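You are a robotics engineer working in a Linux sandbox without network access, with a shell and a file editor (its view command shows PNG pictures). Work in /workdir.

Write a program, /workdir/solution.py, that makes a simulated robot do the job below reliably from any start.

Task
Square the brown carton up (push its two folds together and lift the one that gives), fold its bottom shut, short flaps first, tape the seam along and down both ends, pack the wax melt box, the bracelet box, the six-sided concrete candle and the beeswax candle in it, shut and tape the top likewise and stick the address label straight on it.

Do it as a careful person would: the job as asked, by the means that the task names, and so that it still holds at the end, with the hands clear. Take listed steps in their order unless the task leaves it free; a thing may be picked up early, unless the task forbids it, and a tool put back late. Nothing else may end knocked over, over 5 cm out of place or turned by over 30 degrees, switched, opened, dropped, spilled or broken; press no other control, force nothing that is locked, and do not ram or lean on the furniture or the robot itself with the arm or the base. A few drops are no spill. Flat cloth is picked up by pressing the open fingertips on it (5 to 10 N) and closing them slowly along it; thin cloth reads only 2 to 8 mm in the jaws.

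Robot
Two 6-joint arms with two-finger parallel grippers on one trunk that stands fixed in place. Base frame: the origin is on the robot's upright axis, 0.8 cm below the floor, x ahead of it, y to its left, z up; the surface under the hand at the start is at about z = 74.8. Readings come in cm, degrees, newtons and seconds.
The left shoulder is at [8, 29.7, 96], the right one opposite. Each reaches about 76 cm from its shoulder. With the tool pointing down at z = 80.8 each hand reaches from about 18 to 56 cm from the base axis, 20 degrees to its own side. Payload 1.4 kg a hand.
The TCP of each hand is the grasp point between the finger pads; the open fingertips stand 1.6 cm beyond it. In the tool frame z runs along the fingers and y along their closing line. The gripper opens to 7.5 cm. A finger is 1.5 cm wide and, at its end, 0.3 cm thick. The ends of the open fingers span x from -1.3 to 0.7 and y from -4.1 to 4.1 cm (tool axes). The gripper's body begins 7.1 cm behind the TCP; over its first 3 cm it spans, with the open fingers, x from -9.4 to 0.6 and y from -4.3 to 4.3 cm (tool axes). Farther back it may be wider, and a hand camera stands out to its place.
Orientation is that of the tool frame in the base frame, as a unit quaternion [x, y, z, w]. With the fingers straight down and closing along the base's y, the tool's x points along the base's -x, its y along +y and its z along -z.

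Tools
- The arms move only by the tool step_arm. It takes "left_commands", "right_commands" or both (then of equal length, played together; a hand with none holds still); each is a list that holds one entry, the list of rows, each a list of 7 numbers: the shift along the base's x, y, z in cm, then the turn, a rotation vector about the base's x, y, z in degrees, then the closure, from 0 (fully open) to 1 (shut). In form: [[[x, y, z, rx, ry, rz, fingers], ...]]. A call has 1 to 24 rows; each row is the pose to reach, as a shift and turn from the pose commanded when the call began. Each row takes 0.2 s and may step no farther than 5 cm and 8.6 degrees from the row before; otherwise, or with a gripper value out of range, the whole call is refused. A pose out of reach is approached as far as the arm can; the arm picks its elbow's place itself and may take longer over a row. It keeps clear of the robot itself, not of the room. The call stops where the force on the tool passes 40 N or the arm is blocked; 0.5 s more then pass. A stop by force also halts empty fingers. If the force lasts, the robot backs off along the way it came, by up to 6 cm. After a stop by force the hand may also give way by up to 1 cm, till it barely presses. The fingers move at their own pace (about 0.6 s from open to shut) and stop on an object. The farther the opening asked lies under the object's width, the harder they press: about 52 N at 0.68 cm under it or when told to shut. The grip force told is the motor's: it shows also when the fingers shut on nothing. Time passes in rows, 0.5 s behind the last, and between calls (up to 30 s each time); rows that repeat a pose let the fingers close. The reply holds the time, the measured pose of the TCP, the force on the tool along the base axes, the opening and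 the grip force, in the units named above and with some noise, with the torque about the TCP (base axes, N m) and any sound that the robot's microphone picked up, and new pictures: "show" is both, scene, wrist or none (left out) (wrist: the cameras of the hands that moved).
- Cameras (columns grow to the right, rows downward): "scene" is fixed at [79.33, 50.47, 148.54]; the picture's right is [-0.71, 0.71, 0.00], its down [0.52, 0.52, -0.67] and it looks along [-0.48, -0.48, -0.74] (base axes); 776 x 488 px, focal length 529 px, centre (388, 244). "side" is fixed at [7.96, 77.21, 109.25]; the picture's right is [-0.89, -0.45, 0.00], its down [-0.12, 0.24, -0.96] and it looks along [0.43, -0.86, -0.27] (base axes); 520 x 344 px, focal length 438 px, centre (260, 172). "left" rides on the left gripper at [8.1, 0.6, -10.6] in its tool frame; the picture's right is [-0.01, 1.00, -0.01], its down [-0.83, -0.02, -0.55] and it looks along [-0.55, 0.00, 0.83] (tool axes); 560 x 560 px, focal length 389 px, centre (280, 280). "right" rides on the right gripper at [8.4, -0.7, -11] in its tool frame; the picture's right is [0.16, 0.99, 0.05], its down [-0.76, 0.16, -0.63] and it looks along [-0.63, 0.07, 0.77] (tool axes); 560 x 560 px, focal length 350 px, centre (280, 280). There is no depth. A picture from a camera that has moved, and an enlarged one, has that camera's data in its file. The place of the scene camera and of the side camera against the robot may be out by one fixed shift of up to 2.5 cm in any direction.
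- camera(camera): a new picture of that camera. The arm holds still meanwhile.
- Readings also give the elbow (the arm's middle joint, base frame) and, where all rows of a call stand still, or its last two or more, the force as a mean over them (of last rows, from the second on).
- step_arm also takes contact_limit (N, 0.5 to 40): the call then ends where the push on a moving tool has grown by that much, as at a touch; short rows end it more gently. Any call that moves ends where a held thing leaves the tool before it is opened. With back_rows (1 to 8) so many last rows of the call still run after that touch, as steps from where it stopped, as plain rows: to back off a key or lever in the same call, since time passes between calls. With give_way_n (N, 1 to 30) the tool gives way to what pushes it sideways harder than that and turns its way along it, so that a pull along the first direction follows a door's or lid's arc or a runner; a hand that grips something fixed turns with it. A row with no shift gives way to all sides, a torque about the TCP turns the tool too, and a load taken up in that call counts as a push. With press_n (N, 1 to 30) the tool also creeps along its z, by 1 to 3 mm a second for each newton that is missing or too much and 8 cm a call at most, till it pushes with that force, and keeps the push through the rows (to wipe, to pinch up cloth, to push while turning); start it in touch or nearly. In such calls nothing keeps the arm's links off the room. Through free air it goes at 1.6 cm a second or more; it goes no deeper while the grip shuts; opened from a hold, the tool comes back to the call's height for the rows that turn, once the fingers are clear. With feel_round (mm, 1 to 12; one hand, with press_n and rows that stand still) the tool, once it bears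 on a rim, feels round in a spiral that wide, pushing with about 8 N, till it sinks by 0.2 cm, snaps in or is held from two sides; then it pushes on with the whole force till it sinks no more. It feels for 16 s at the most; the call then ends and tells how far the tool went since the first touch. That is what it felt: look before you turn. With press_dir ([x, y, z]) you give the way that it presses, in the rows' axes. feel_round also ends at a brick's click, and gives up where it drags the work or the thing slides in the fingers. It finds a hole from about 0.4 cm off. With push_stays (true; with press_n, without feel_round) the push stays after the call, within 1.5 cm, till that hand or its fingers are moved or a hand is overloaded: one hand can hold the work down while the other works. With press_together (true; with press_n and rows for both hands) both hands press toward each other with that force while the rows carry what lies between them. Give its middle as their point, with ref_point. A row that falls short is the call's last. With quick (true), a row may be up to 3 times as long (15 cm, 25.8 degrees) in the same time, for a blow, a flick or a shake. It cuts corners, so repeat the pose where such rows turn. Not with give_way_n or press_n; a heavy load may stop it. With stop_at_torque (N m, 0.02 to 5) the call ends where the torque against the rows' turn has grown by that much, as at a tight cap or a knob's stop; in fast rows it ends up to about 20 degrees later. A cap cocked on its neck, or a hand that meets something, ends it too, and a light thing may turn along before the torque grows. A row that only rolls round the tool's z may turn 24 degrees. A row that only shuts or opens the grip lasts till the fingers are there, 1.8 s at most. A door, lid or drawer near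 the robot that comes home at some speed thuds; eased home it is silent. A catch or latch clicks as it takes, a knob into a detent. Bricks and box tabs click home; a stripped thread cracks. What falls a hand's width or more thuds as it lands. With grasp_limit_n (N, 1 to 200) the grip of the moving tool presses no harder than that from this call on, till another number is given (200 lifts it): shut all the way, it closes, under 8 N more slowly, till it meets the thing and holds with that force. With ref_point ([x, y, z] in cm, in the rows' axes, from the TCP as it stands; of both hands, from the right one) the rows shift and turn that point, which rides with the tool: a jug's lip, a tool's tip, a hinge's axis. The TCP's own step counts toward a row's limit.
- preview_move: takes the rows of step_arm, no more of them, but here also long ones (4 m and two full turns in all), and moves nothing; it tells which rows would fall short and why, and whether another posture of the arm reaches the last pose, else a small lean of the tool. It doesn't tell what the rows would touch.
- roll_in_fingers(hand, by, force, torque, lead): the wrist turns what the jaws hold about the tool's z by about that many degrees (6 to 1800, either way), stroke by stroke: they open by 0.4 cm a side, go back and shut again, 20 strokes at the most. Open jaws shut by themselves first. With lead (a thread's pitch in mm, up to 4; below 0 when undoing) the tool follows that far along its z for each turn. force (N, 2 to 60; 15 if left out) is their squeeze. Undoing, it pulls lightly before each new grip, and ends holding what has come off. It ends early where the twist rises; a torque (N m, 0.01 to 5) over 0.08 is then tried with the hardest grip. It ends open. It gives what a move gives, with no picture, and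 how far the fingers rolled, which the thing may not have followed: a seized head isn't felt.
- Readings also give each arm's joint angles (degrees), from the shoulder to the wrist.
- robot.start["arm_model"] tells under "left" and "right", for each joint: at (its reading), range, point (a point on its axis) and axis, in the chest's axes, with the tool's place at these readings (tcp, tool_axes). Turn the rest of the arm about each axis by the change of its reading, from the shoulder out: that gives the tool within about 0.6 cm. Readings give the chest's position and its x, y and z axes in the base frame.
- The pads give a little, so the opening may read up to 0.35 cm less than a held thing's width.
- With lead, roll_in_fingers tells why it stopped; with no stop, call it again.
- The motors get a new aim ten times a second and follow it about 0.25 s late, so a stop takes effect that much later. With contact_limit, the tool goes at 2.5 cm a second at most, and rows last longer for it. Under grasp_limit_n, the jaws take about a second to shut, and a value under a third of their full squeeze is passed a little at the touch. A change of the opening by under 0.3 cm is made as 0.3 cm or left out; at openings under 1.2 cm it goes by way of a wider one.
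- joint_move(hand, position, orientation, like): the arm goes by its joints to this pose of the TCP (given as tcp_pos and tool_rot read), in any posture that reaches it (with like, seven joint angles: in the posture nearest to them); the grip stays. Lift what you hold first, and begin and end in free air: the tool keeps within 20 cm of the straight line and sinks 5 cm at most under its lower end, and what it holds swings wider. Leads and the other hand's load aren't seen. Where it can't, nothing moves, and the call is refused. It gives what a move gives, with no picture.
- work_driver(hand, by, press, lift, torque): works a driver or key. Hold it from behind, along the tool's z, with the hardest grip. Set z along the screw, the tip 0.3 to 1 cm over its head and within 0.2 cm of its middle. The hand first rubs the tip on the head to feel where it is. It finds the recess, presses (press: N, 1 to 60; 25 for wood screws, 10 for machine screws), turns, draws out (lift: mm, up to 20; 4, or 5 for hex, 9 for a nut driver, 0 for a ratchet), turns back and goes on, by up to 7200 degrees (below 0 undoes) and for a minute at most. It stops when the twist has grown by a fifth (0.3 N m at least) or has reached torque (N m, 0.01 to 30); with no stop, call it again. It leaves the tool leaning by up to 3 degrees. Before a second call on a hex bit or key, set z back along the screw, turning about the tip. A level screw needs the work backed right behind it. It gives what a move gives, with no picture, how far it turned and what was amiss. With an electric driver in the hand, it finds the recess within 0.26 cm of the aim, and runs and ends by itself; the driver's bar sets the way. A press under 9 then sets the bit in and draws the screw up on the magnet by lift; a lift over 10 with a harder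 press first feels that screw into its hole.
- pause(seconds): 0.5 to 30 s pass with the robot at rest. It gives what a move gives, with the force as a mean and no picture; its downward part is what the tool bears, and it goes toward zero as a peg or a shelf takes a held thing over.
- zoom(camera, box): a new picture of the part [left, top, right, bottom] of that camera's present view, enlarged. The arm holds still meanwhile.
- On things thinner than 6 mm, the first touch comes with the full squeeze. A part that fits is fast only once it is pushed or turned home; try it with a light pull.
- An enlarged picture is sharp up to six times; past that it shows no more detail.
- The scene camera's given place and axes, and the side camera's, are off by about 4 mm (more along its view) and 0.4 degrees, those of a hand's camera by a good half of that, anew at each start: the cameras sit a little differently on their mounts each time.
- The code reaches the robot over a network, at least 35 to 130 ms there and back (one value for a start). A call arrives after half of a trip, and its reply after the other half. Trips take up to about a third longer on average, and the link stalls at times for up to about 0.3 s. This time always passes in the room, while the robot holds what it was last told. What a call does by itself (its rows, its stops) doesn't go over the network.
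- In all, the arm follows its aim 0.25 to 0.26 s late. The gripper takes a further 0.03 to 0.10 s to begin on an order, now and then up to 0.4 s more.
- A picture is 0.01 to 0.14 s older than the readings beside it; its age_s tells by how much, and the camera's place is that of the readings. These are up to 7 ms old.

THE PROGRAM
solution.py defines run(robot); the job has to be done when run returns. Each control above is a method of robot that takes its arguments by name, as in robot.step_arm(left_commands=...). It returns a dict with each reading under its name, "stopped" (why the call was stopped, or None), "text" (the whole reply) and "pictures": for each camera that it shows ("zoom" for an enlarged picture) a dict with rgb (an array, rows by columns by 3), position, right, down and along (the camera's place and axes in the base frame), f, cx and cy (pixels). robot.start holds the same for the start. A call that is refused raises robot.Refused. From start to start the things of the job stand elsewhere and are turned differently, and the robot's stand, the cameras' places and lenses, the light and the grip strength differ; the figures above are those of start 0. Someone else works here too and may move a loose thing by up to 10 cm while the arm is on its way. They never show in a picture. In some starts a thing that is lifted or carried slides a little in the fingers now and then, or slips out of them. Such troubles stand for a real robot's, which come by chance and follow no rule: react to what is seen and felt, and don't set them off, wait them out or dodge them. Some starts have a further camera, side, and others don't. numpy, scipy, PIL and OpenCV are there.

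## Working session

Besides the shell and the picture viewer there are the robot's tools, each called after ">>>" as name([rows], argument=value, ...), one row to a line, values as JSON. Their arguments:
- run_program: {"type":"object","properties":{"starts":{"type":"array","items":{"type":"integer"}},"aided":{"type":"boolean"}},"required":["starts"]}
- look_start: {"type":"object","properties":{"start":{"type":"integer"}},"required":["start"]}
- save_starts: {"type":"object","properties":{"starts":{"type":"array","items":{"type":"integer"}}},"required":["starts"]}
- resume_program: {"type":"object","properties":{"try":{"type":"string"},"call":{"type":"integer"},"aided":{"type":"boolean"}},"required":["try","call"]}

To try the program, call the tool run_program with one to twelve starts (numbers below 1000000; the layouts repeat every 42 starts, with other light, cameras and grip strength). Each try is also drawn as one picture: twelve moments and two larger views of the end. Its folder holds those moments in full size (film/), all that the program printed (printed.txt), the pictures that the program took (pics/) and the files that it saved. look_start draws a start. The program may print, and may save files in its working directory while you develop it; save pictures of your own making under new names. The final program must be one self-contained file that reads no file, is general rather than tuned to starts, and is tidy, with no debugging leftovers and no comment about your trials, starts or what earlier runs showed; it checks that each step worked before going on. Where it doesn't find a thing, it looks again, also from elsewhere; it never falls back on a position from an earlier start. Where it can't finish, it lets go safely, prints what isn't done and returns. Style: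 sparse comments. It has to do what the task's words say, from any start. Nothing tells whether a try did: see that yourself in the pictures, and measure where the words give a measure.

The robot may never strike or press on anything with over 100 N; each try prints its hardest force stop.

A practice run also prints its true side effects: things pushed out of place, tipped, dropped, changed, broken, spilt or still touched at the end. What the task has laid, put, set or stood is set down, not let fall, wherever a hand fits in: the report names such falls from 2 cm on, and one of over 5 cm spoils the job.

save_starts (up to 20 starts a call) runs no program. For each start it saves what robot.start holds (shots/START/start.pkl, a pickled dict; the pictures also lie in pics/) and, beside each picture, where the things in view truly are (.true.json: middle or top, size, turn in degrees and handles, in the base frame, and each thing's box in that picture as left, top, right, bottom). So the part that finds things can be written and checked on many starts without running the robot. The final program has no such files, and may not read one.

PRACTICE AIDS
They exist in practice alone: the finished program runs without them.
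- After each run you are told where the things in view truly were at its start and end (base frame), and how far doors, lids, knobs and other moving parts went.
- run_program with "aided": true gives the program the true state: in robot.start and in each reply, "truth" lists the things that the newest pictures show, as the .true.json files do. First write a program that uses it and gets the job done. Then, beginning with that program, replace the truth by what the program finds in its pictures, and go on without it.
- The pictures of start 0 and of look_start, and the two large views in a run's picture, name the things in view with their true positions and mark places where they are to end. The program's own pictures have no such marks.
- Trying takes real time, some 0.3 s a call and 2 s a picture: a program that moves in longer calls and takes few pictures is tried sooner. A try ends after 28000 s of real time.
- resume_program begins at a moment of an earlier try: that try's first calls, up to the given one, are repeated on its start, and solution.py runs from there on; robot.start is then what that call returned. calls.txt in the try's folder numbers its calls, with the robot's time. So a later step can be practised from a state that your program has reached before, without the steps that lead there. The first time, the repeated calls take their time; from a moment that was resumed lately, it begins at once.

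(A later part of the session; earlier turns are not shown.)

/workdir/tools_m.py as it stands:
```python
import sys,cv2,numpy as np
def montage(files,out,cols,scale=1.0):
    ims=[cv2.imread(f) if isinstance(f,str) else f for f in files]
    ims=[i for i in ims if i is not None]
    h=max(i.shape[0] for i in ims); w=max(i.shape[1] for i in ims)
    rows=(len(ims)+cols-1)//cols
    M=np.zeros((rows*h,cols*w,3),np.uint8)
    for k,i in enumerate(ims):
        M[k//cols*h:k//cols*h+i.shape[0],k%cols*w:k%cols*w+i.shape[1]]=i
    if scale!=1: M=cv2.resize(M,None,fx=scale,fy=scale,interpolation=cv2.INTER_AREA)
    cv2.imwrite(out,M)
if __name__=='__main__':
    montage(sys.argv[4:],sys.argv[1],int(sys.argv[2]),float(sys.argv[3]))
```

```bash
cd /workdir; cat dev/base0.py dev/geo.py dev/p1.py dev/p2.py dev/p3.py
```

```text
import numpy as np, cv2, json, pickle, time
from scipy.spatial.transform import Rotation as Rot, Slerp
np.set_printoptions(precision=2,suppress=True,linewidth=200)
A=lambda *a: np.array(a if len(a)>1 else a[0],float)
def unit(v): v=np.asarray(v,float); return v/np.linalg.norm(v)
def rot(axis,deg): return Rot.from_rotvec(unit(axis)*np.radians(deg)).as_matrix()
def rv(R): return np.degrees(Rot.from_matrix(R).as_rotvec())
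def frame(z,y):
    z=unit(z); y=unit(A(y)-z*np.dot(y,z)); return np.column_stack([np.cross(y,z),y,z])
DOWN=frame([0,0,-1],[0,1,0])
X,Y,Z=np.eye(3)
class Bot:
    def __init__(s,robot,cmd=None):
        s.r=robot; s.last=robot.start; s.n=0
        s.cmd=cmd or {h:[A(s.last[h+'_tcp_pos']),Rot.from_quat(s.last[h+'_tool_rot']).as_matrix(),0.0] for h in('left','right')}
        s.truth={t['name']:t for t in s.last.get('truth',[])}
    def call(s,name,**k):
        r=getattr(s.r,name)(**k); s.n+=1
        if 'left_tcp_pos' in r or 'right_tcp_pos' in r: s.last={**s.last,**r}
        for t in r.get('truth',[]): s.truth[t['name']]=t
        return r
    def pos(s,h): return A(s.last[h+'_tcp_pos'])
    def R(s,h): return Rot.from_quat(s.last[h+'_tool_rot']).as_matrix()
    def go(s,left=None,right=None,v=3.0,w=7.0,hold=0,**k):
        # left/right: list of (p,R,g) waypoints, same count
        W={h:x for h,x in(('left',left),('right',right)) if x is not None}
        W={h:([x] if isinstance(x,tuple) else x) for h,x in W.items()}
        cur={h:list(s.cmd[h]) for h in W}; rows={h:[] for h in W}
        for i in range(len(next(iter(W.values())))):
            tg={h:[cur[h][j] if W[h][i][j] is None else (A(W[h][i][j]) if j<2 else W[h][i][j]) for j in range(3)] for h in W}
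            n=max(1,*[int(np.ceil(max(np.linalg.norm(tg[h][0]-cur[h][0])/v,np.linalg.norm(rv(tg[h][1]@cur[h][1].T))/w)-1e-6)) for h in W])
            for h in W:
                d=rv(tg[h][1]@cur[h][1].T)
                for j in range(1,n+1):
                    f=j/n
                    rows[h].append((cur[h][0]+f*(tg[h][0]-cur[h][0]),Rot.from_rotvec(np.radians(d*f)).as_matrix()@cur[h][1],tg[h][2]))
            cur=tg
        for h in W: rows[h]+=[rows[h][-1]]*hold
        N=len(next(iter(rows.values())))
        for a in range(0,N,24):
            kw={h+'_commands':[[[*map(float,p-s.cmd[h][0]),*map(float,rv(R@s.cmd[h][1].T)),float(g)] for p,R,g in rows[h][a:a+24]]] for h in W}
            kk=dict(k)
            if a+24<N: kk.pop('show',None)
            r=s.call('step_arm',**kw,**kk)
            for h in W: s.cmd[h]=list(rows[h][a:a+24][-1])
            with open('log.pkl','ab') as f: pickle.dump((s.n,{h:list(s.cmd[h]) for h in s.cmd},{k:v for k,v in r.items() if k!='pictures'}),f)
            for k_,v_ in r.items():
                if 'reach' in k_ or 'sound' in k_ or 'heard' in k_: print(s.n,'!!',k_,v_)
            if r['stopped'] or any('out of reach' in k_ for k_ in r):
                print('STOPPED',r['stopped'])
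                for h in W: s.cmd[h]=[s.pos(h),s.R(h),s.cmd[h][2]]
                break
        return r
    def rep(s,tag='',hs=('left','right')):
        for h in hs:
            print(s.n,tag,h[0],'p',s.pos(h),'e',s.pos(h)-s.cmd[h][0],'er',rv(s.R(h)@s.cmd[h][1].T).round(1),'F',A(s.last[h+'_contact_force']),'w',s.last[h+'_grip_width'],s.last[h+'_grip_force'],'q',A(s.last[h+'_joint angles'])[[0,1,3,4,5,6]].round(0))
    def pic(s,cam,name=None,box=None):
        r=s.call('zoom',camera=cam,box=box) if box is not None else s.call('camera',camera=cam)
        p=next(iter(r['pictures'].values()))
        if name: cv2.imwrite(name+'.png',p['rgb'][...,::-1])
        return p
    def zoom_at(s,cam,P,half,name):
        p=s.r.start['pictures'][cam] if cam in s.r.start.get('pictures',{}) else s.cams[cam]
        u,v=proj(p,P); d=np.dot(A(P)-p['position'],p['along']); r=half*p['f']/d
        return s.pic(cam,name,[max(0,int(u-r)),max(0,int(v-r*.63)),int(min(2*p['cx'],u+r)),int(min(2*p['cy'],v+r*.63))])
def proj(p,P):
    d=np.asarray(P,float)-p['position']; z=d@p['along']
    return np.stack([p['cx']+p['f']*(d@p['right'])/z,p['cy']+p['f']*(d@p['down'])/z],-1)
def ray(p,uv):
    uv=np.asarray(uv,float)
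    return (uv[...,:1]-p['cx'])/p['f']*p['right']+(uv[...,1:]-p['cy'])/p['f']*p['down']+p['along']
def onz(p,uv,z):
    d=ray(p,uv); return p['position']+d*((z-p['position'][2])/d[...,2:])
QLO=A(-145,-85,5,-85,5,-115); QHI=A(170,115,150,85,175,115)
def ik(h,p,R):
    sg=1 if h=='left' else -1
    x,y,z=R.T
    W=A(p)-4.4*x-16.63*z-A(6,30*sg,96)
    hd=np.arctan2(W[1],W[0]); e=A(np.cos(hd),np.sin(hd),0); n=A(-e[1],e[0],0)
    phi=np.arctan2(z@e,z[2]); 
    if phi<-np.pi/4: phi+=2*np.pi
    d=np.sin(phi)*e+np.cos(phi)*Z; up=np.cross(d,n)
    q5=90+sg*np.degrees(np.arcsin(np.clip(z@n,-1,1)))
    q6=-sg*np.degrees(np.arctan2(y@up,-(x@up)))
    r,hh=W@e-2-7.4*np.sin(phi),W[2]-7.4*np.cos(phi)
    D=np.hypot(r,hh); L1,L2=26.4,np.hypot(24.5,6)
    c=(D*D-L1*L1-L2*L2)/(2*L1*L2)
    over=max(0,D-L1-L2)
    bend=np.arccos(np.clip(c,-1,1))
    q2=np.degrees(np.arctan2(r,hh)-np.arctan2(L2*np.sin(bend),L1+L2*np.cos(bend)))
    q3=np.degrees(bend+np.arctan2(6,24.5))
    q=A(-sg*np.degrees(hd),q2,q3,np.degrees(phi)-q2-q3,q5,q6)
    m=min(np.min(q-QLO),np.min(QHI-q),np.degrees(bend)-15-10*over)
    return q,m
def tr(b,tag=''):
    T=b.truth; o=[]
    c=T.get('brown carton')
    if c: o.append(f"C{c['centre']} y{c['yaw']} t{c['tilt']}")
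    for n,t in sorted(T.items()):
        if 'now' in t: o.append(''.join(w[0] for w in n.split()[2:])+('k' if 'back' in n else '')+f"={t['now']:.0f}")
    print(b.n,tag,'t=%.1f'%b.last['time_s'],*o)
def snap(b,name,P,half=30,cam='scene'):
    b.truth={}
    p=b.zoom_at(cam,P,half,name); tr(b,name); return p
def tip(b,h): return b.pos(h)+1.6*b.R(h)[:,2]
pl=lambda t,R: t-1.6*R[:,2]
def servo(b,tg,n=3,tol=0.08,**k):
    # tg: {hand:(tip,R,g)}
    b.go(**{h:(pl(t,R),R,g) for h,(t,R,g) in tg.items()},hold=2,**k)
    for i in range(n):
        e={h:t-tip(b,h) for h,(t,R,g) in tg.items()}
        if max(np.abs(x).max() for x in e.values())<tol: break
        b.go(**{h:(b.cmd[h][0]+0.8*e[h],None,None) for h in tg},hold=2)
def touch(b,hs,d=-Z,f=5,step=0.25,n=16,verbose=False):
    F0={h:A(b.last[h+'_contact_force']) for h in hs}; out={}; log={h:[] for h in hs}
    for i in range(n):
        act=[h for h in hs if h not in out]
        if not act: break
        b.go(**{h:(b.cmd[h][0]+d*step,None,None) for h in act},hold=2)
        for h in act:
            F=A(b.last[h+'_contact_force'])
            if i==1: F0[h]=F
            log[h].append((round(float(tip(b,h)@d),2),round(float(-F@d),1)))
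            if i>1 and -(F-F0[h])@d>f: out[h]=tip(b,h)
    if verbose: print(log)
    return out

def fk(h,q,jac=False):
    sg=1 if h=='left' else -1
    P=A([6,30*sg,96],[8,30*sg,96],[8,30*sg,122.4],[32.5,30*sg,128.4],[39.9,30*sg,128.4],[43.4,30*sg,128.4],[56.53,30*sg,124.0])
    ax=A([0,0,-sg],[0,1,0],[0,1,0],[0,1,0],[0,0,sg],[-sg,0,0])
    R=A([0,0,1],[0,1,0],[-1,0,0]); d=A(q)-A(0,0,90,0,90,0)
    for i in range(6):
        M=rot(ax[i],d[i]); P[i+1:]=(P[i+1:]-P[i])@M.T+P[i]; ax[i+1:]=ax[i+1:]@M.T; R=M@R
    if jac: return np.vstack([np.cross(ax,P[6]-P[:6]).T/100,ax.T])
    return P[6],R
def wall(b):
    for n,t in b.truth.items():
        if 'left wall' in n or 'right wall' in n: return t['now']
        if 'back wall' in n: return round(180-t['now'],1)
KP=A(280,200,200,14,14,11)
def loaded(h,t,R,F):
    p=pl(t,R); q,m=ik(h,p,R); J=fk(h,q,True)
    tau=J.T@np.r_[F,np.cross(t-p,F)/100]
    return fk(h,q+np.degrees(tau/KP))
cs=lambda d: np.cos(np.radians(d)); sn=lambda d: np.sin(np.radians(d))
def load(f):
    L=[]
    with open(f,'rb') as g:
        while 1:
            try: L.append(pickle.load(g))
            except EOFError: return L
def resume(robot,run,n):
    import glob
    b=Bot(robot)
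    L=[x for x in load(glob.glob(f'/workdir/runs/{run}*/log.pkl')[0]) if x[0]<=n]
    b.cmd=L[-1][1]; b.n=n
    for x in L:
        b.last={**x[2],**b.last} if x is L[-1] else b.last
    b.truth={**{t['name']:t for x in L for t in x[2].get('truth',[])},**b.truth}
    s=int(glob.glob(f'/workdir/runs/{run}*')[0].split('start')[-1])
    st=pickle.load(open(f'/workdir/shots/{s}/start.pkl','rb')); b.cams=st['pictures']; b.r.start['pictures']=st['pictures']
    return b
def ang(b,n):
    t=b.truth.get('brown carton '+n); return t and t['now']
def gunR(d,p):
    gx=-A(d)*cs(p)-Z*sn(p); gy=-A(d)*sn(p)+Z*cs(p); return np.column_stack([gx,gy,np.cross(gx,gy)])
ROLLER=A(14.15,-5.05,0)
def grasp_tf(beta,xg,h=0):
    Rg=frame(A(sn(beta),0,-cs(beta)),Y); pg=A(xg,-1.7,h)
    return Rg,pg
def gun_pose(P,G,tf):
    Rg,pg=tf; return A(P)+G@(pg-ROLLER),G@Rg
def chk(h,p,R,tag=''):
    q,m=ik(h,p,R)
    if m<2: print('IK!',tag,h,q.round(),round(m))
    return p,R
def both(b,name,P,half=18):
    for cam in ('scene','side'): b.zoom_at(cam,P,half,name+cam[1])
def roller(b,tf):
    Rg,pg=tf; G=b.R('right')@Rg.T; return b.pos('right')+G@(ROLLER-pg),G
def extra(r):
    for k,v in r.items():
        if k not in('pictures','truth','text','stopped','time_s') and not k.startswith(('left','right','chest')): print('  ++',k,v)
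HS=('left','right'); SG={'left':1,'right':-1}
def tc(b,n=''): return A(b.truth[('brown carton '+n).strip()]['centre'])
def box_state(b,tag=''):
    C=b.truth['brown carton']; f=lambda n:(lambda v:'-' if v is None else int(round(v)))(ang(b,n))
    print(b.n,tag,C['centre'],C['yaw'],C['tilt'],'w',wall(b),'B',[f(s+' bottom flap') for s in('left','right','front','back')],'T',[f(s+' top flap') for s in('left','right','front','back')],'F',A(b.last['left_contact_force']).round(),A(b.last['right_contact_force']).round())
def tilted(d,t,y): return frame(-Z*cs(t)+A(d)*sn(t),y)
def push(h,t,R,F,g): 
    p,R2=loaded(h,A(t),R,A(F)); return (*chk(h,p,R2),g)
def at(h,t,R,g): return (*chk(h,pl(A(t),R),R),g)
def sideR(h,u,w,eps):
    s=SG[h]; a=np.cross(Z,u); wv=a*cs(w)-Z*sn(w)
    return frame(s*u*cs(eps)+wv*sn(eps),s*np.cross(u,wv))
def ikv(h,p,R):
    sg=SG[h]; x,y,z=R[...,0],R[...,1],R[...,2]; dot=lambda a,b:(a*b).sum(-1)
    W=p-4.4*x-16.63*z-A(6,30*sg,96)
    hd=np.arctan2(W[...,1],W[...,0]); o=0*hd
    e=np.stack([np.cos(hd),np.sin(hd),o],-1); n=np.stack([-np.sin(hd),np.cos(hd),o],-1)
    phi=(np.arctan2(dot(z,e),z[...,2])+np.pi/4)%(2*np.pi)-np.pi/4
    up=np.cross(np.sin(phi)[...,None]*e+np.cos(phi)[...,None]*Z,n)
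    r,hh=dot(W,e)-2-7.4*np.sin(phi),W[...,2]-7.4*np.cos(phi)
    D=np.hypot(r,hh); L1,L2=26.4,np.hypot(24.5,6)
    bend=np.arccos(np.clip((D*D-L1*L1-L2*L2)/(2*L1*L2),-1,1))
    q2=np.arctan2(r,hh)-np.arctan2(L2*np.sin(bend),L1+L2*np.cos(bend)); q3=bend+np.arctan2(6,24.5)
    q=np.degrees(np.stack([-sg*hd,q2,q3,phi-q2-q3,np.pi/2+sg*np.arcsin(np.clip(dot(z,n),-1,1)),-sg*np.arctan2(dot(y,up),-dot(x,up))],-1))
    return q,np.minimum(np.minimum(q-QLO,QHI-q).min(-1),np.degrees(bend)-15-10*np.maximum(0,D-L1-L2))
def hand_balls(g):
    o=3.75*(1-g); B=[]
    for s in (-1,1):
        for z,x0,t in ((0,-2.5,.9),(-1.9,-4,1.5),(-3,-5.4,2),(-4.2,-7,2.3),(-5.1,-9.4,2.3)):
            B+=[(x,s*(o+t*k),z,0) for x in np.linspace(x0,.5,2+int(-x0/3)) for k in ((0,1) if o else (1,))]
    B+=[(x,y,-6.7,1.5) for x in (-8.4,-4.6,-.9) for y in np.linspace(-1,1,3)*max(2.6,o+1.2)]
    B+=[(-4.4,0,z,2.9) for z in (-10,-13,-16,-19)]+[(x,0,-12,.6) for x in (0,2,4,6)]+[(8.4,0,-11.5,1.9)]
    return A(B)
def balls(h,p,R,g):
    B=hand_balls(g); P=p[...,None,:]+np.einsum('...ij,kj->...ki',R,B[:,:3])
    q=np.radians(ikv(h,p,R)[0]); hd=-SG[h]*q[...,0]; e=np.stack([np.cos(hd),np.sin(hd),0*hd],-1)
    d=lambda a:np.sin(a)[...,None]*e+np.cos(a)[...,None]*Z
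    W=p-4.4*R[...,0]-16.63*R[...,2]; phi=q[...,1:4].sum(-1)
    J4=W-7.4*d(phi); E=A(6,30*SG[h],96)+2*e+26.4*d(q[...,1])
    L=[W+7*d(phi-np.pi/2)]+[J4+(E-J4)*f for f in (0,.25,.5,.75)]
    return np.concatenate([P,np.stack(L,-2)],-2),np.r_[B[:,3],4.2,4.5,4,4,4]
def slab_dist(P,r,slabs):
    d=np.full(P.shape[:-1],99.)
    for c,R,half in slabs:
        q=np.abs((P-c)@R)-half
        d=np.minimum(d,np.linalg.norm(np.maximum(q,0),axis=-1)+np.minimum(q.max(-1),0))
    return (d-r).min(-1)
def carton_slabs(c,u,rim,ang):
    # c: foot centre; ang: left,right,front,back flap angles (None leaves one out)
    a=np.cross(Z,u); S=[(c-5*Z,np.eye(3),A(200,200,5))]
    for n,off,w,f in zip((u,-u,a,-a),(10.5,10.5,7.5,7.5),(7.5,7.5,10.5,10.5),ang):
        t=np.cross(Z,n); S.append((c-n*off+Z*rim/2,np.column_stack([n,t,Z]),A(.2,w,rim/2)))
        if f is not None:
            e=n*sn(f)+Z*cs(f); S.append((c-n*off+Z*rim+3.75*e,np.column_stack([np.cross(t,e),t,e]),A(.2,w,3.75)))
    return S
def tool_grid(tmax=75,dt=7.5,dr=15):
    L=[]
    for t in np.arange(0,tmax+1,dt):
        for hd in np.linspace(0,360,max(1,int(360*sn(t)/dt)),endpoint=False):
            M=rot(A(sn(hd),-cs(hd),0),t)
            L+=[M@rot(Z,r)@DOWN for r in range(-180,180,dr)]
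    return A(L)
def describe(R):
    z=R[:,2]; t=np.degrees(np.arccos(-z[2])); hd=np.degrees(np.arctan2(z[1],z[0])) if t>.1 else 0
    r=rv(rot(A(sn(hd),-cs(hd),0),t).T@R@DOWN.T)[2]; return round(t),round(hd),round(r)
def thr(t,hd,r): return rot(A(sn(hd),-cs(hd),0),t)@rot(Z,r)@DOWN
def flat(b):
    C=b.truth['brown carton']; c=A(C['centre']); c[2]=b.zt
    u=A(cs(C['yaw']),sn(C['yaw']),0); return c,u,np.cross(Z,u)
def resync(b,hs=HS):
    for h in hs: b.call('joint_move',hand=h,position=list(b.cmd[h][0]),orientation=list(Rot.from_matrix(b.cmd[h][1]).as_quat()))
def drag(b,c1,u1):
  for it in range(3):
    c,u,a=flat(b)
    if np.linalg.norm(c-c1)<1.5 and u@u1>cs(3): break
    R={h:tilted(A(cs(25),-SG[h]*sn(25),0),10,Y) for h in HS}; s={'left':-4,'right':17}
    P=lambda h,c,u,z: c+u*s[h]+Z*z
    b.go(**{h:at(h,P(h,c,u,6),R[h],1) for h in HS})
    b.go(**{h:at(h,P(h,c,u,2),R[h],1) for h in HS},v=2,hold=1)
    b.go(**{h:(None,None,1) for h in HS},hold=7,press_n=4,press_dir=[0,0,-1])
    d={h:P(h,c1,u1,0)-P(h,c,u,0) for h in HS}
    b.go(**{h:at(h,P(h,c1,u1,2)+unit(d[h])*min(1.8,2*np.linalg.norm(d[h])),R[h],1) for h in HS},v=.6,hold=1,press_n=4,press_dir=[0,0,-1])
    b.go(**{h:at(h,P(h,c1,u1,7),R[h],1) for h in HS},v=2,hold=1); resync(b); box_state(b,'dragged')
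def square(b):
    c,u,a=flat(b)
    RL=tilted(u,30,-u); RR=tilted(-u,25,-u)
    b.go(left=[at('left',c-u*12+5*Z,RL,1),at('left',c-u*12+1*Z,RL,1)],right=[at('right',c+u*27+5*Z,RR,1),at('right',c+u*27+1.5*Z,RR,1)])
    servo(b,{'left':(c-u*11.3,RL,1),'right':(c+u*26.2+.7*Z,RR,1)})
    for F,lift in ((0,0),(4,0),(7,0),(7,1.5),(10,1.5),(13,1.5),(16,1.5),(19,1.5),(22,1.5),(25,1.5)):
        b.go(left=push('left',c-u*10.6+lift*.2*Z,RL,u*F,1),right=push('right',c+u*25.6+(lift+.7)*Z,RR,-u*F,1),v=.6,hold=2)
        if wall(b)>4: break
    box_state(b,f'gave {F}')
    def arc(th,F,RL=RL):
        d=u*cs(th)+Z*sn(th); g=unit(21*u+15*d)
        return push('left',c-u*10.6,RL,u*F,1),push('right',c+u*10.5+15*d+.2*Z,RR,-g*F,1)
    def run(L,v):
        L=[arc(*x) for x in L]; b.go(left=[x[0] for x in L],right=[x[1] for x in L],v=v,hold=2); box_state(b,'arc')
    run([(14,F*.7),(22,8),(35,5),(50,4),(65,3),(80,3),(90,3)],1)
    R2=tilted(u,58,-u)
    run([(90,3,R2),(105,3,R2),(120,3,R2),(134,3,R2)],1)
    run([(120,3,R2),(110,3,R2),(100,2,R2)],1)
    b.go(right=(b.cmd['right'][0]+Z*3+u*1,None,None),v=.5,hold=2); box_state(b,'off')
    b.go(left=(b.cmd['left'][0]-u*4+Z*2,None,None),right=(b.cmd['right'][0]+Z*2+u*10,None,None),v=2,hold=2); box_state(b,'free')
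def turn(b,c0,c1,u,u1=None,tall0=False,eps=35,F=6,g=.35):
    u1=u if u1 is None else u1
    P=lambda h,c,u,d=0: c-SG[h]*u*(10.85+d)
    ra,rb=(7.85,12.85) if tall0 else (12.85,7.85)
    def path(w0,f):
        c=c0+(c1-c0)*f; uu=unit(u+(u1-u)*f)
        c[2]=b.zt+ra*sn(90*f)+rb*cs(90*f)+(2.2 if 0<f<1 else 0)
        return c,uu,w0+90*f
    fs=(0,.01,.15,.3,.45,.6,.75,.88,.99,1)
    def margin(w0):
        return min(ik(h,*loaded(h,P(h,c,uu,d),sideR(h,uu,w,eps),SG[h]*uu*F*(d==0)))[1] for c,uu,w in (path(w0,f) for f in fs) for h in HS for d in (0,3))
    w0=max(range(0,50,3),key=margin); print('w0',w0,margin(w0))
    c0,_,_=path(w0,0); c1,_,_=path(w0,1)
    b.go(**{h:[at(h,P(h,c0,u,6)+Z*7,sideR(h,u,w0+15,eps),g),at(h,P(h,c0,u,4),sideR(h,u,w0,eps),g)] for h in HS})
    b.go(**{h:at(h,P(h,c0,u,1),sideR(h,u,w0,eps),g) for h in HS},v=1.5,hold=1); box_state(b,'near')
    hold=lambda h,f:(lambda c,uu,w:push(h,P(h,c,uu),sideR(h,uu,w,eps),SG[h]*uu*F,g))(*path(w0,f))
    b.go(**{h:hold(h,0) for h in HS},v=.5,hold=2); box_state(b,'held')
    print('gap',(tip(b,'right')-tip(b,'left'))@u)
    for ff in (fs[1:5],fs[5:]):
        b.go(**{h:[hold(h,f) for f in ff] for h in HS},v=1.2,w=5,hold=2); box_state(b,'turned')
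    b.go(**{h:at(h,P(h,c1,u1,.7),sideR(h,u1,w0+90,eps),g) for h in HS},v=.5,hold=2)
    b.go(**{h:[at(h,P(h,c1,u1,3),sideR(h,u1,w0+90,eps),g),at(h,P(h,c1,u1,8)+Z*6,sideR(h,u1,60,eps),g)] for h in HS},v=2,hold=2); box_state(b,'off')
def axR(h,u,roll,w=60,eps=22):
    R=sideR(h,u,w,eps); return rot(R[:,2],-SG[h]*roll)@R
def flap_pose(H,u,psi,g,gam=40,d=5.0,back=0):
    a=np.cross(Z,u); e=-a*cs(psi)+Z*sn(psi)
    z=-e*cs(gam)-u*sn(gam); x=u*cs(gam)-e*sn(gam); R=np.column_stack([x,np.cross(z,x),z])
    return (*chk('right',H+d*e-back*z,R),g)
def stand(b,c1,u1,psi0=25):
    c,u,a=flat(b); th=wall(b); a1=np.cross(Z,u1)
    H=c-5.35*a+15*cs(th)*u+(15*sn(th)+.5)*Z
    b.go(right=[flap_pose(H,u,psi0+20,0,back=8),flap_pose(H-2*Z,u,psi0+5,0,back=5)])
    b.go(right=flap_pose(H-1*Z,u,psi0,0),v=1.5,hold=1)
    b.go(right=(None,None,.7),grasp_limit_n=20); box_state(b,'in')
    b.go(right=flap_pose(H+1*Z,u,psi0-5,.7)); b.go(right=(None,None,1)); box_state(b,'shut'); b.rep('shut',['right'])
    H1=c1+7.7*a1+18.2*Z
    b.go(right=[flap_pose(H+8*Z,u,psi0+5,1),flap_pose(H+11*Z,u,50,1),flap_pose(H1+6*Z-3*a1,u1,70,1),flap_pose(H1+3*Z,u1,90,1)],v=2,w=5,hold=2); box_state(b,'air'); b.rep('air',['right'])
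    b.go(right=flap_pose(H1-2*Z,u1,90,1),v=.4,contact_limit=9); box_state(b,'down'); b.rep('down',['right'])
    b.go(right=(None,None,.4)); b.go(right=flap_pose(H1,u1,85,.4,back=6),hold=1); box_state(b,'stands')
def upright(b):
    C=b.truth['brown carton']; u=A(cs(C['yaw']),sn(C['yaw']),0); a=np.cross(Z,u); th=wall(b)
    c=A(C['centre'])+7.7*(a*sn(th)+u*cs(th)); c[2]=b.zt; return c,u,a
def fold_short(b,rim,top=140,wait=10):
    c,u,a=upright(b); R={h:frame(-Z+a*.3+SG[h]*u*.36,Y) for h in HS}
    def P(h,f,F,rho):
        n=SG[h]*u; m=n*cs(f)-Z*sn(f)
        return push(h,c-10.5*n-1.5*a+rim*Z+rho*(n*sn(f)+Z*cs(f))-.5*m+.4*R[h][:,0],R[h],F*m,1)
    b.go(**{h:[at(h,c-SG[h]*u*17-4*a+Z*(rim+9),frame(-Z+a*.5+SG[h]*u*.4,Y),1),P(h,-30,0,6)] for h in HS},hold=1)
    for L in ([(0,0,5.5),(20,2,5.5),(45,4,5.3)],[(70,5,5),(90,6,4.5)],[(105,6,4.3),(120,7,4.2)],[(top,7,4.2)]):
        b.go(**{h:[P(h,*x) for x in L] for h in HS},v=.7,hold=2); box_state(b,L[-1][0])
    b.rep(); both(b,'a',c+Z*rim,22)
    b.call('pause',seconds=wait); box_state(b,'held')
    b.go(**{h:[P(h,110,3,4.2),P(h,80,0,4.5),P(h,30,0,7)] for h in HS},v=1,hold=2); box_state(b,'free')
def move_box(b,c1,u1,rim):
    c,u,a=upright(b); H=c+7.7*a+rim*Z; H1=c1+7.7*np.cross(Z,u1)+rim*Z
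    b.go(right=[flap_pose(H+7*Z,u,80,.2),flap_pose(H,u,90,.2)],hold=1)
    b.go(right=(None,None,1),grasp_limit_n=20); b.rep('shut',['right'])
    b.go(right=[flap_pose(H+1.5*Z,u,90,1),flap_pose(H1+1.5*Z,u1,90,1),flap_pose(H1,u1,90,1)],v=1.5,w=5,hold=2)
    b.go(right=(None,None,.3)); b.go(right=flap_pose(H1+7*Z,u1,90,.3),hold=1); box_state(b,'moved')
def jm(b,h,*poses,**k):
    L=[]; q0=ik(h,*b.cmd[h][:2])[0]
    for p,R,g in poses:
        q1=ik(h,p,R)[0]; n=int(np.abs(q1-q0).max()/6)+1
        L+=[(*fk(h,q0+(q1-q0)*i/n),g) for i in range(1,n)]+[(p,R,g)]; q0=q1
    return b.go(**{h:L},v=4.5,w=8.4,**k)
TF=grasp_tf(43,-6,-.7)
def take_gun(b):
    Gt=b.truth['red tape gun']; g=A(Gt['centre']); G0=rot(Z,Gt['yaw'])
    p,R=chk('right',*gun_pose(g+G0@ROLLER,G0,TF))
    jm(b,'right',(p+Z*18,R,.3),(p+Z*7,R,.3),grasp_limit_n=200)
    servo(b,{'right':(p+1.6*R[:,2],R,.3)},v=1.5)
    b.go(right=(None,None,1)); b.rep('shut',['right'])
    b.go(right=(b.cmd['right'][0]+Z*14,None,None),v=1.5,hold=2); b.rep('up',['right'])
def fold_long(b,rim,sl=1.5,sr=4.5,part=0):
    c,u,a=upright(b); RR=frame(-Z-.9*a-.75*u,-a); H=c+7.7*a+rim*Z
    L=lambda s,z,F=0,t=75,sl=sl,g=1:push('left',c+(s-7.6)*a+(rim+z)*Z+sl*u,tilted(a,t,-u),-F*Z,g)
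    P=lambda s,z,F=0:push('right',c-(s-7.6)*a+u*sr+(rim+z)*Z,RR,-F*Z,1)
    if part<1:
        jm(b,'left',L(-5,9,0,60),L(-3.5,5,0,65))
        b.go(left=[L(0,5,0,70),L(3,4.5),L(7,3.5),L(7,.6,3),L(6.5,.6,8)],v=1,hold=8); box_state(b,'near')
        b.go(left=[L(5,3),L(0,5,0,70),L(-3,3,0,65,g=.1),L(-3,-1,0,65,sr-1,.1),L(-.6,-1.3,0,65,sr-1,.1)],v=1.5,hold=1)
        b.go(right=(None,None,.3)); b.go(right=flap_pose(H+7*Z,u,90,.3,gam=45),hold=1); box_state(b,'out')
    c,u,a=upright(b)
    jm(b,'right',P(-3,10),P(-3,5.5))
    b.go(right=[P(0,5.5),P(8,4.8)],v=.9,hold=1); box_state(b,'45')
    b.go(right=[P(7.5,2.5,2),P(6,.6,7)],v=.7,hold=2); box_state(b,'far'); b.rep(); c,u,a=upright(b)
    b.go(right=P(4.7,.6,9),v=.7)
    b.go(left=[L(-3,0,0,62,sr-1,.1),L(-2,7,0,60),L(7,7.5,0,70)],v=2); box_state(b,'above'); c,u,a=upright(b)
    b.go(left=[L(9,4),L(9.6,.6,3),L(9.6,.6,12)],v=.8,hold=2); box_state(b,'press')
    b.go(right=[P(4.7,.6),P(4,4),P(0,10)],v=1.5,hold=2); box_state(b,'held'); b.rep(); both(b,'b',c+Z*rim,22)
def gun_cmd(P,G,F=np.zeros(3),W=5.0):
    p,R=gun_pose(P,G,TF); q,m=ik('right',p,R); J=fk('right',q,True)
    com=A(P)+G@(A(2,0,0)-ROLLER)
    tau=J.T@np.r_[F+W*Z,(np.cross(A(P)-p,F)+np.cross(com-p,W*Z))/100]
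    return (*chk('right',*fk('right',q+np.degrees(tau/KP))),1)
def gstate(b,tag,c,u,rim,pic=True):
    P,G=roller(b,TF); a=np.cross(Z,u); d=P-c
    if pic: both(b,tag,P,13)
    g=b.truth['red tape gun']; hv=A(g['handles'][0])-g['centre']; p=191-np.degrees(np.arctan2(hv[2],-np.hypot(*hv[:2])))
    Gt=gunR(-A(cs(g['yaw']),sn(g['yaw']),0),p); dt=A(g['centre'])+Gt@ROLLER-c
    print(tag,'read',A(d@u,d@a,d[2]-rim).round(1),round(-np.degrees(np.arcsin(G[2,0]))),'true',A(dt@u,dt@a,dt[2]-rim).round(1),round(p),g['yaw'],g['tilt'],"box",round((upright(b)[0]-c)@u,1),round((upright(b)[0]-c)@a,1),b.truth["brown carton"]["yaw"],"F",(A(u,a,Z)@b.last["right_contact_force"]).round())
def put_gun(b,g,yaw):
    G0=rot(Z,yaw); P=A(g)+G0@ROLLER
    jm(b,'right',gun_cmd(P+Z*20,G0,W=4),gun_cmd(P+Z*3,G0,W=4))
    b.go(right=[gun_cmd(P+.3*Z,G0,W=4),gun_cmd(P,G0,W=0)],v=.6,hold=2); b.go(right=(None,None,.3))
    b.go(right=(b.cmd['right'][0]+Z*12,None,None))
def lookR(eye,P):
    z=unit(A(P)-eye); y=unit(np.cross(Z,z)); R=rot(y,33.5)@frame(z,y); return eye-R@A(8.2,0,-10.8),R,0
```

```bash
cd /workdir; for f in e16 e17 e18 e19 e20; do echo "#### $f"; cat dev/$f.py; done; echo "### 046"; sed -n '/^def run/,$p' runs/046_start0/solution.py; echo "### 047"; sed -n '/^def run/,$p' runs/047_start0/solution.py; cat dev/vlib.py dev/mk.sh dev/v.py
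```

```text
#### e16
def run(robot):
    b=resume(robot,'046',129); b.zt=74.8
    c,u,a=upright(b)
    def swing(tag):
        T=b.truth; v=None
        for n,k in (('right wall',1),('left wall',-1)):
            if 'brown carton '+n in b.last_names: v=A(T['brown carton '+n]['axis'])
        print(b.n,tag,T['brown carton']['centre'],T['brown carton']['yaw'],T['brown carton']['tilt'],'axis',v, None if v is None else round(np.degrees(np.arctan2(v@u,v[2]))),tip(b,'left').round(1),tip(b,'right').round(1))
    def Rs(h,u):
        a=np.cross(Z,u)
        z=unit(a-.3*Z) if h=='left' else unit(-a-.25*Z-u*np.tan(np.arctan2(-u[1],-u[0])-.07))
        best=max(range(-180,180,10),key=lambda r:(lambda R:min(ik(h,pl(c-SG[h]*8*a+9*Z,R),R)[1],20)+10*min(-R[2,0],.4)-10*max(-R[2,0]-.6,0))(rot(z,r)@frame(z,u)))
        return rot(z,best)@frame(z,u)
    u1=-A(cs(12),sn(12),0); R0={h:Rs(h,u) for h in HS}; R1={h:Rs(h,u1) for h in HS}
    for h in HS:
        z0,z1=R0[h][:,2],R1[h][:,2]; R1[h]=rot(np.cross(z0,z1),np.degrees(np.arccos(z0@z1)))@R0[h]
    def P(h,u,R,s,z,o,F):
        a=np.cross(Z,u); return push(h,c+s*u+z*Z-SG[h]*a*(7.9+o),R[h],SG[h]*a*F,1)
    def go(tag,*L,v=.8):
        r=b.go(**{h:[P(h,*x) for x in L] for h in HS},v=v,hold=3); b.last_names=[t['name'] for t in r['truth']]; swing(tag)
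    for h in HS: jm(b,h,at(h,c-SG[h]*a*17+6*u+24*Z,thr(45,-SG[h]*40,0),1),P(h,u,R0,2.5,14,4,0))
    b.pic('scene')
    go('near',(u,R0,2.5,8.3,2,0),v=1.5); go('hold',(u,R0,2.5,8.3,0,0),(u,R0,2.5,8.3,0,7),v=.4); b.rep()
    go('yaw',(u1,R1,2.5,8.3,0,7)); b.rep()
    for z in (10,12,15,19): go(z,(u1,R1,2.5,z,0,7))
    both(b,'a',c+Z*15,28)
    for s,z in ((2.5,16.5),(8,15),(8,12),(6,10)): go(z,(u1,R1,s,z,0,7))
    both(b,'b',c+Z*15,28)
#### e17
def run(robot):
    b=resume(robot,'049',140); b.zt=74.8
    c=A(44.4,-.6,74.8); u=-A(cs(32),sn(32),0); a=np.cross(Z,u)
    def swing(tag):
        T=b.truth; v=None
        for n,k in (('right wall',1),('left wall',-1)):
            if 'brown carton '+n in b.last_names: v=A(T['brown carton '+n]['axis'])
        print(b.n,tag,T['brown carton']['centre'],T['brown carton']['yaw'],T['brown carton']['tilt'],'axis',v, None if v is None else round(np.degrees(np.arctan2(v@u,v[2]))),tip(b,'left').round(1),tip(b,'right').round(1))
    def Rs(h,u):
        a=np.cross(Z,u)
        z=unit(a-.3*Z) if h=='left' else unit(-a-.25*Z-u*np.tan(np.arctan2(-u[1],-u[0])-.07))
        best=max(range(-180,180,10),key=lambda r:(lambda R:min(ik(h,pl(c-SG[h]*8*a+9*Z,R),R)[1],20)+10*min(-R[2,0],.4)-10*max(-R[2,0]-.6,0))(rot(z,r)@frame(z,u)))
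        return rot(z,best)@frame(z,u)
    u1=-A(cs(12),sn(12),0); R0={h:Rs(h,u) for h in HS}; R1={h:Rs(h,u1) for h in HS}
    for h in HS:
        z0,z1=R0[h][:,2],R1[h][:,2]; R1[h]=rot(np.cross(z0,z1),np.degrees(np.arccos(z0@z1)))@R0[h]
    def P(h,u,R,s,z,o,F):
        a=np.cross(Z,u); return push(h,c+s*u+z*Z-SG[h]*a*(7.9+o),R[h],SG[h]*a*F,1)
    def go(tag,*L,v=.8):
        r=b.go(**{h:[P(h,*x) for x in L] for h in HS},v=v,hold=3); b.last_names=[t['name'] for t in r['truth']]; swing(tag)
    for s,z in ((8,18.5),(4,16.5),(0,14.5),(-1,12),(-1.5,9.9)): go(z,(u1,R1,s,z,0,7))
    go('off',(u1,R1,-1.5,9.9,0,0),(u1,R1,-1.5,10,3,0),(u1,R1,0,18,5,0))
    both(b,'b',c+Z*15,28)
    jm(b,'right',(A(33,-40,97),thr(15,-15,0),0),hold=2); b.pic('right','r')
    b.zoom_at('scene',A(43.3,-48.4,81),11,'l'); b.zoom_at('side',A(43.3,-48.4,81),11,'m'); print(b.truth['address label'])
#### e18
def run(robot):
    b=resume(robot,'046',129); b.zt=74.8
    b.rep('start')
    L=A(43.3,-48.4,82.3); d=A(cs(-15),sn(-15),0); n=np.cross(Z,d)
    def pose(L,d,back,g,lean=12,dz=0):
        n=np.cross(Z,d); e=rot(Z,35)@d; z=e*cs(lean)-Z*sn(lean)
        return (*chk('right',L-d*5.6-n*2.6-back*e+dz*Z,frame(z,Z)),g)
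    def lab(tag,P):
        both(b,tag,P,13); t=b.truth['address label']; print(b.n,tag,t['centre'],t['yaw'],t['tilt'],t['foot_top_z']); b.rep(tag,['right'])
    jm(b,'right',pose(L,d,3,.75,30,12),pose(L,d,3.5,.75,14,2))
    p,R,g=pose(L,d,3.5,.75); servo(b,{'right':(p+1.6*R[:,2],R,g)}); lab('a',L-4*d)
    p,R,g=pose(L,d,0,.75); servo(b,{'right':(p+1.6*R[:,2],R,g)},v=1); lab('b',L-4*d); b.pic('right','r1')
    b.go(right=(None,None,1),grasp_limit_n=20); lab('c',L-4*d)
    b.go(right=pose(L,d,1,1,dz=2),v=.5,hold=2); lab('d',L-4*d)
    b.go(right=pose(L,d,3,1,dz=8),v=1,hold=2); lab('e',L-4*d+5*Z); b.pic('right','r2')
#### e19
def run(robot):
    b=resume(robot,'052',162); b.zt=74.8
    d=A(cs(32),sn(32),0); n=np.cross(Z,d); L=A(44.3,-.7,93.2)-3*n
    def pose(back,g,lean=12,dz=0):
        e=rot(Z,35)@d; z=e*cs(12)-Z*sn(12); R=rot(n,lean-12)@rot(d,7)@frame(z,Z)
        return (*chk('right',L-d*5.6-n*2.0-back*d+dz*Z,R),g)
    def lab(tag,P=L):
        both(b,tag,P,13); t=b.truth['address label']; print(b.n,tag,(A(d,n,Z)@(t['centre']-L)).round(1),t['yaw']+90,t['tilt'],t['foot_top_z']); b.rep(tag)
    RL=thr(35,-38,-38)
    P=lambda s,z,F=0,t=0: push('left',L+s*d+z*Z+t*n,RL,-F*Z,1)
    jm(b,'left',P(3,5)); b.go(left=[P(3,1),P(3,0),P(3,0,8)],v=.7,hold=2); lab('a')
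    b.go(left=[P(3,2),P(0,2),P(0,0),P(0,0,12)],right=[pose(-.3,.85,18,2.5)]*4,v=.7,hold=2); lab('b')
    b.go(right=pose(1.5,.85,18,2.2),v=.6,hold=3); lab('c')
    b.go(right=pose(4,.85,18,2.2),v=.6,hold=3); lab('d')
    b.go(right=pose(8,.85,28,4),v=1,hold=3); lab('e')
    b.go(left=[P(0,2),P(-4,2),P(-4,0),P(-4,0,10)],v=.7,hold=2)
    b.go(left=[P(-4,2),P(-4,6,0,10)],v=1.5,hold=2); lab('f')
#### e20
def run(robot):
    b=Bot(robot); D=[]
    def park(h): jm(b,h,(A(28,44*SG[h],101),rot(Z,32*SG[h])@thr(15,0,0),0),hold=1)
    def shot(cam,box=None):
        p=b.pic(cam,box=box); D.append((cam,p,{k:v for k,v in b.last.items() if k not in('pictures','text')}))
    for h in HS: park(h)
    shot('scene')
    if 'side' in robot.start['pictures']: shot('side')
    T=b.truth; C=T['brown carton back wall']; u=-np.cross(Z,C['axis'])*-1; c=A(C['centre'])
    c=(c*21+A(T['brown carton left wall']['centre'])*15)/36 if 'brown carton left wall' in T else c+7*Y
    for cam in robot.start['pictures']:
        if cam in HS: continue
        for P,half in ((c,32),(A(48,32,77),30),(A(48,-35,78),30)):
            try: p=b.zoom_at(cam,P,half,None); D.append((cam,p,{k:v for k,v in b.last.items() if k not in('pictures','text')}))
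            except robot.Refused: pass
    rng=np.random.default_rng(int(abs(c[0]*100)))
    for h in HS:
        s=robot.start['pictures'][h]; R0=Rot.from_quat(robot.start[h+'_tool_rot']).as_matrix()
        M=R0.T@np.column_stack([s['right'],s['down'],s['along']]); m=R0.T@(s['position']-A(robot.start[h+'_tcp_pos']))
        N=4000; eye=rng.uniform([15,-30,100],[58,30,122],(N,3))+SG[h]*12*Y
        z=c-eye; z/=np.linalg.norm(z,axis=1)[:,None]; x=np.cross(rng.normal(size=(N,3)),z); x/=np.linalg.norm(x,axis=1)[:,None]
        R=np.stack([x,np.cross(z,x),z],-1)@rot(X,-13)@M.T; p=eye-R@m
        q,mg=ikv(h,p,R); B,r=balls(h,p,R,0)
        ok=(mg>6)&((B[...,2]-r).min(1)>90)&((B[...,0]+r).max(1)<59)&(np.linalg.norm(eye-c,axis=1)>30)&(z[:,2]<-.6)
        q,p,R=q[ok],p[ok],R[ok]; pick=[0]
        while len(pick)<12: pick.append(int(np.argmax(np.min([np.linalg.norm(q-q[i],axis=1) for i in pick],0))))
        cur=ik(h,*b.cmd[h][:2])[0]
        while pick:
            i=min(pick,key=lambda i:np.abs(q[i]-cur).max()); pick.remove(i); cur=q[i]
            jm(b,h,(p[i],Rot.from_matrix(R[i]).as_matrix(),0),hold=2); shot(h)
        park(h)
    pickle.dump((D,b.truth,robot.start),open('cal.pkl','wb'))
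### 046
def run(robot):
    b=resume(robot,'042',104); b.zt=74.8; rim=18.4
    c,u,a=upright(b)
    G=lambda s,z,p,Fs=0,Fz=0:gun_cmd(c+s*u+(rim+z+.3)*Z,gunR(u,p),Fs*u-Fz*Z,4)
    L=lambda s,z,F=0,t=75,sl=1.5,g=1:push('left',c+(s-7.6)*a+(rim+z)*Z+sl*u,tilted(a,t,-u),-F*Z,g)
    def st(tag,*L,pic=False,**k):
        r=b.go(right=[G(*x) for x in L],v=.4,w=3,hold=3,**k); gstate(b,tag,c,u,rim,pic)
    st('t0',(9.5,1.3,25,0,6))
    b.go(left=[L(2,1.5,0,60,-1),L(2,1.5,0,25,1),L(2,.2,18,25,1)],v=1,hold=1); box_state(b,'left')
    st('t1',(10.7,1.3,25,0,5))
    st('t2',(12.4,.9,25,0,1))
    st('t3',(12.2,-.3,25,0,0))
    st('t4',(11.8,-.6,25,-6,1))
    st('t5',(11.8,-2,25,-8,2))
    st('t6',(11.8,-5,25,-8,3),pic=True)
    st('t7',(11.8,-5,40,-8,2))
    st('t8',(11.8,-5,50,-7,2))
    st('t9',(12.2,-5,58,-6,2))
    st('ta',(12.8,-5,66,-5,2),pic=True)
    st('tb',(15,-5,55))
    st('tc',(18,2,48))
    put_gun(b,[40.4,-32.9,77.7],29); box_state(b)
    b.go(left=(b.cmd['left'][0]+Z*6-a*9,None,None))
    p,R,g=lookR(A(19,-17,95),c+10*u+12*Z); jm(b,'right',(*chk('right',p,R),g),hold=2)
    b.pic('right','r'); both(b,'s',c+Z*12,20)
### 047
def run(robot):
    b=resume(robot,'040',94); b.zt=74.8; rim=18.4
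    c,u,a=upright(b)
    L=lambda s,z,F=0,t=75,sl=1.5,g=1:push('left',c+(s-7.6)*a+(rim+z)*Z+sl*u,tilted(a,t,-u),-F*Z,g)
    b.go(left=L(9.6,.4,18),v=.5,hold=2); box_state(b); c,u,a=upright(b)
    G=lambda s,z,p,Fs=0,Fz=0,yw=0:gun_cmd(c+s*u+(rim+z+.3)*Z,rot(Z,yw)@gunR(u,p),Fs*u-Fz*Z,4)
    def st(tag,*L,pic=False,**k):
        r=b.go(right=[G(*x) for x in L],v=.5,w=3,hold=2,**k); gstate(b,tag,c,u,rim,pic)
    st('t0',(-13.3,2.5,42),(-13.3,-1,46,0,0,-8),(-13,-3.3,57,0,0,-8))
    st('t1',(-12.1,-3.3,57,7,0,-8),pic=True)
    st('t2',(-12.1,-2,57,7,-2,-8))
    st('t3',(-12,-.3,52,7,-2,-5))
    st('t4',(-11.7,.8,48,5,-1,-2))
    st('t5',(-10.5,1.3,45,1,6),(-6,1.3,45,1,7),pic=True)
import pickle,sys,glob,time,os
sys.path.insert(0,'/workdir')
from tools_m import montage
for f in sorted(glob.glob('/workdir/src/[a-y]_*.py')): exec(compile(open(f).read(),f,'exec'))
np.set_printoptions(precision=2,suppress=True,linewidth=200)
def pose_of(r,h): return vec(r[h+'_tcp_pos']),Rotation.from_quat(r[h+'_tool_rot']).as_matrix()
def mkview(c,p,r):
    v=View(p,[(arm_balls(h,*pose_of(r,h),r[h+'_grip_width']),h==c) for h in HANDS]); v.mask_robot(); v.cam=c; v.r=r; return v
def draw(v,shapes,tag='',screens=()):
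    im=v.rgb[...,::-1]; g=np.log(0.5)/np.log(np.clip(im.mean()/255,.1,.5)); im=(255*(im/255.)**g).astype(np.uint8)
    im[~v.free]=im[~v.free]*[1,.6,.6]
    for shape in shapes:
        i,j,t=v.samples(shape,screens,5); V=corners(shape)
        for u in v.project(V[i]+t*(V[j]-V[i])): cv2.circle(im,tuple(int(a) for a in np.clip(u*8,-1e5,1e5)),7,(0,255,0),-1,cv2.LINE_AA,3)
    cv2.putText(im,tag,(5,25),0,.8,(0,255,255),2); return im
def true_flat(T):
    C=T['brown carton']; c=vec(C['centre']); ys=[C['yaw']]
    for a,b,o in (('back wall','left wall',0),('back bottom flap','front bottom flap',0),('back top flap','front top flap',0),('back top flap','back bottom flap',-90),('front top flap','front bottom flap',-90),('right bottom flap','left bottom flap',0)):
        if 'brown carton '+a in T and 'brown carton '+b in T: ys.append(heading(vec(T['brown carton '+a]['centre'])-T['brown carton '+b]['centre'])+o)
    return vec(c[0],c[1],c[2]-.18,np.mean(ys),2.1)
def crop(im,v,shape,size=380,pad=12):
    u=v.project(corners(shape)); c=(u.min(0)+u.max(0))/2; r=(u.max(0)-u.min(0)).max()/2+pad; k=size/2/r
    g=np.log(0.5)/np.log(np.clip(v.rgb.mean()/255,.1,.5)); im=(255*(v.rgb[...,::-1]/255.)**g).astype(np.uint8)
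    im=cv2.warpAffine(im,np.array([[k,0,size/2-k*c[0]],[0,k,size/2-k*c[1]]]),(size,size),flags=cv2.INTER_CUBIC)
    i,j,t=v.samples(shape,(),7/k); V=corners(shape)
    for u in (v.project(V[i]+t*(V[j]-V[i]))-c)*k+size/2: cv2.circle(im,tuple(int(a) for a in np.clip(u*8,-1e5,1e5)),8,(0,255,0),-1,cv2.LINE_AA,3)
    return im
#!/bin/bash
cd /workdir/dev; cat "$@" > ../solution.py; python3 -m py_compile ../solution.py
import sys,glob,cv2,numpy as np
sys.path.insert(0,'/workdir')
from tools_m import montage
# v.py cols scale names... (from the newest run, or RUN=...)
import os
d=os.environ.get('RUN') and glob.glob(f"/workdir/runs/{os.environ['RUN']}*")[0] or max(glob.glob('/workdir/runs/*'),key=lambda f:int(os.path.basename(f).split('_')[0]))
ims=[]
for n in sys.argv[3:]:
    for f in sorted(glob.glob(f'{d}/{n}.png')+glob.glob(f'{d}/{n}.jpg')):
        im=cv2.imread(f); g=np.log(0.45)/np.log(np.clip(im.mean()/255,.1,.45))
        im=(255*(im/255.)**g).astype(np.uint8)
        cv2.putText(im,os.path.basename(f)[:-4],(5,25),0,0.9,(0,255,255),2); ims.append(im)
montage(ims,os.environ.get('OUT','/workdir/view/a.png'),int(sys.argv[1]),float(sys.argv[2])); print(d,len(ims))
```

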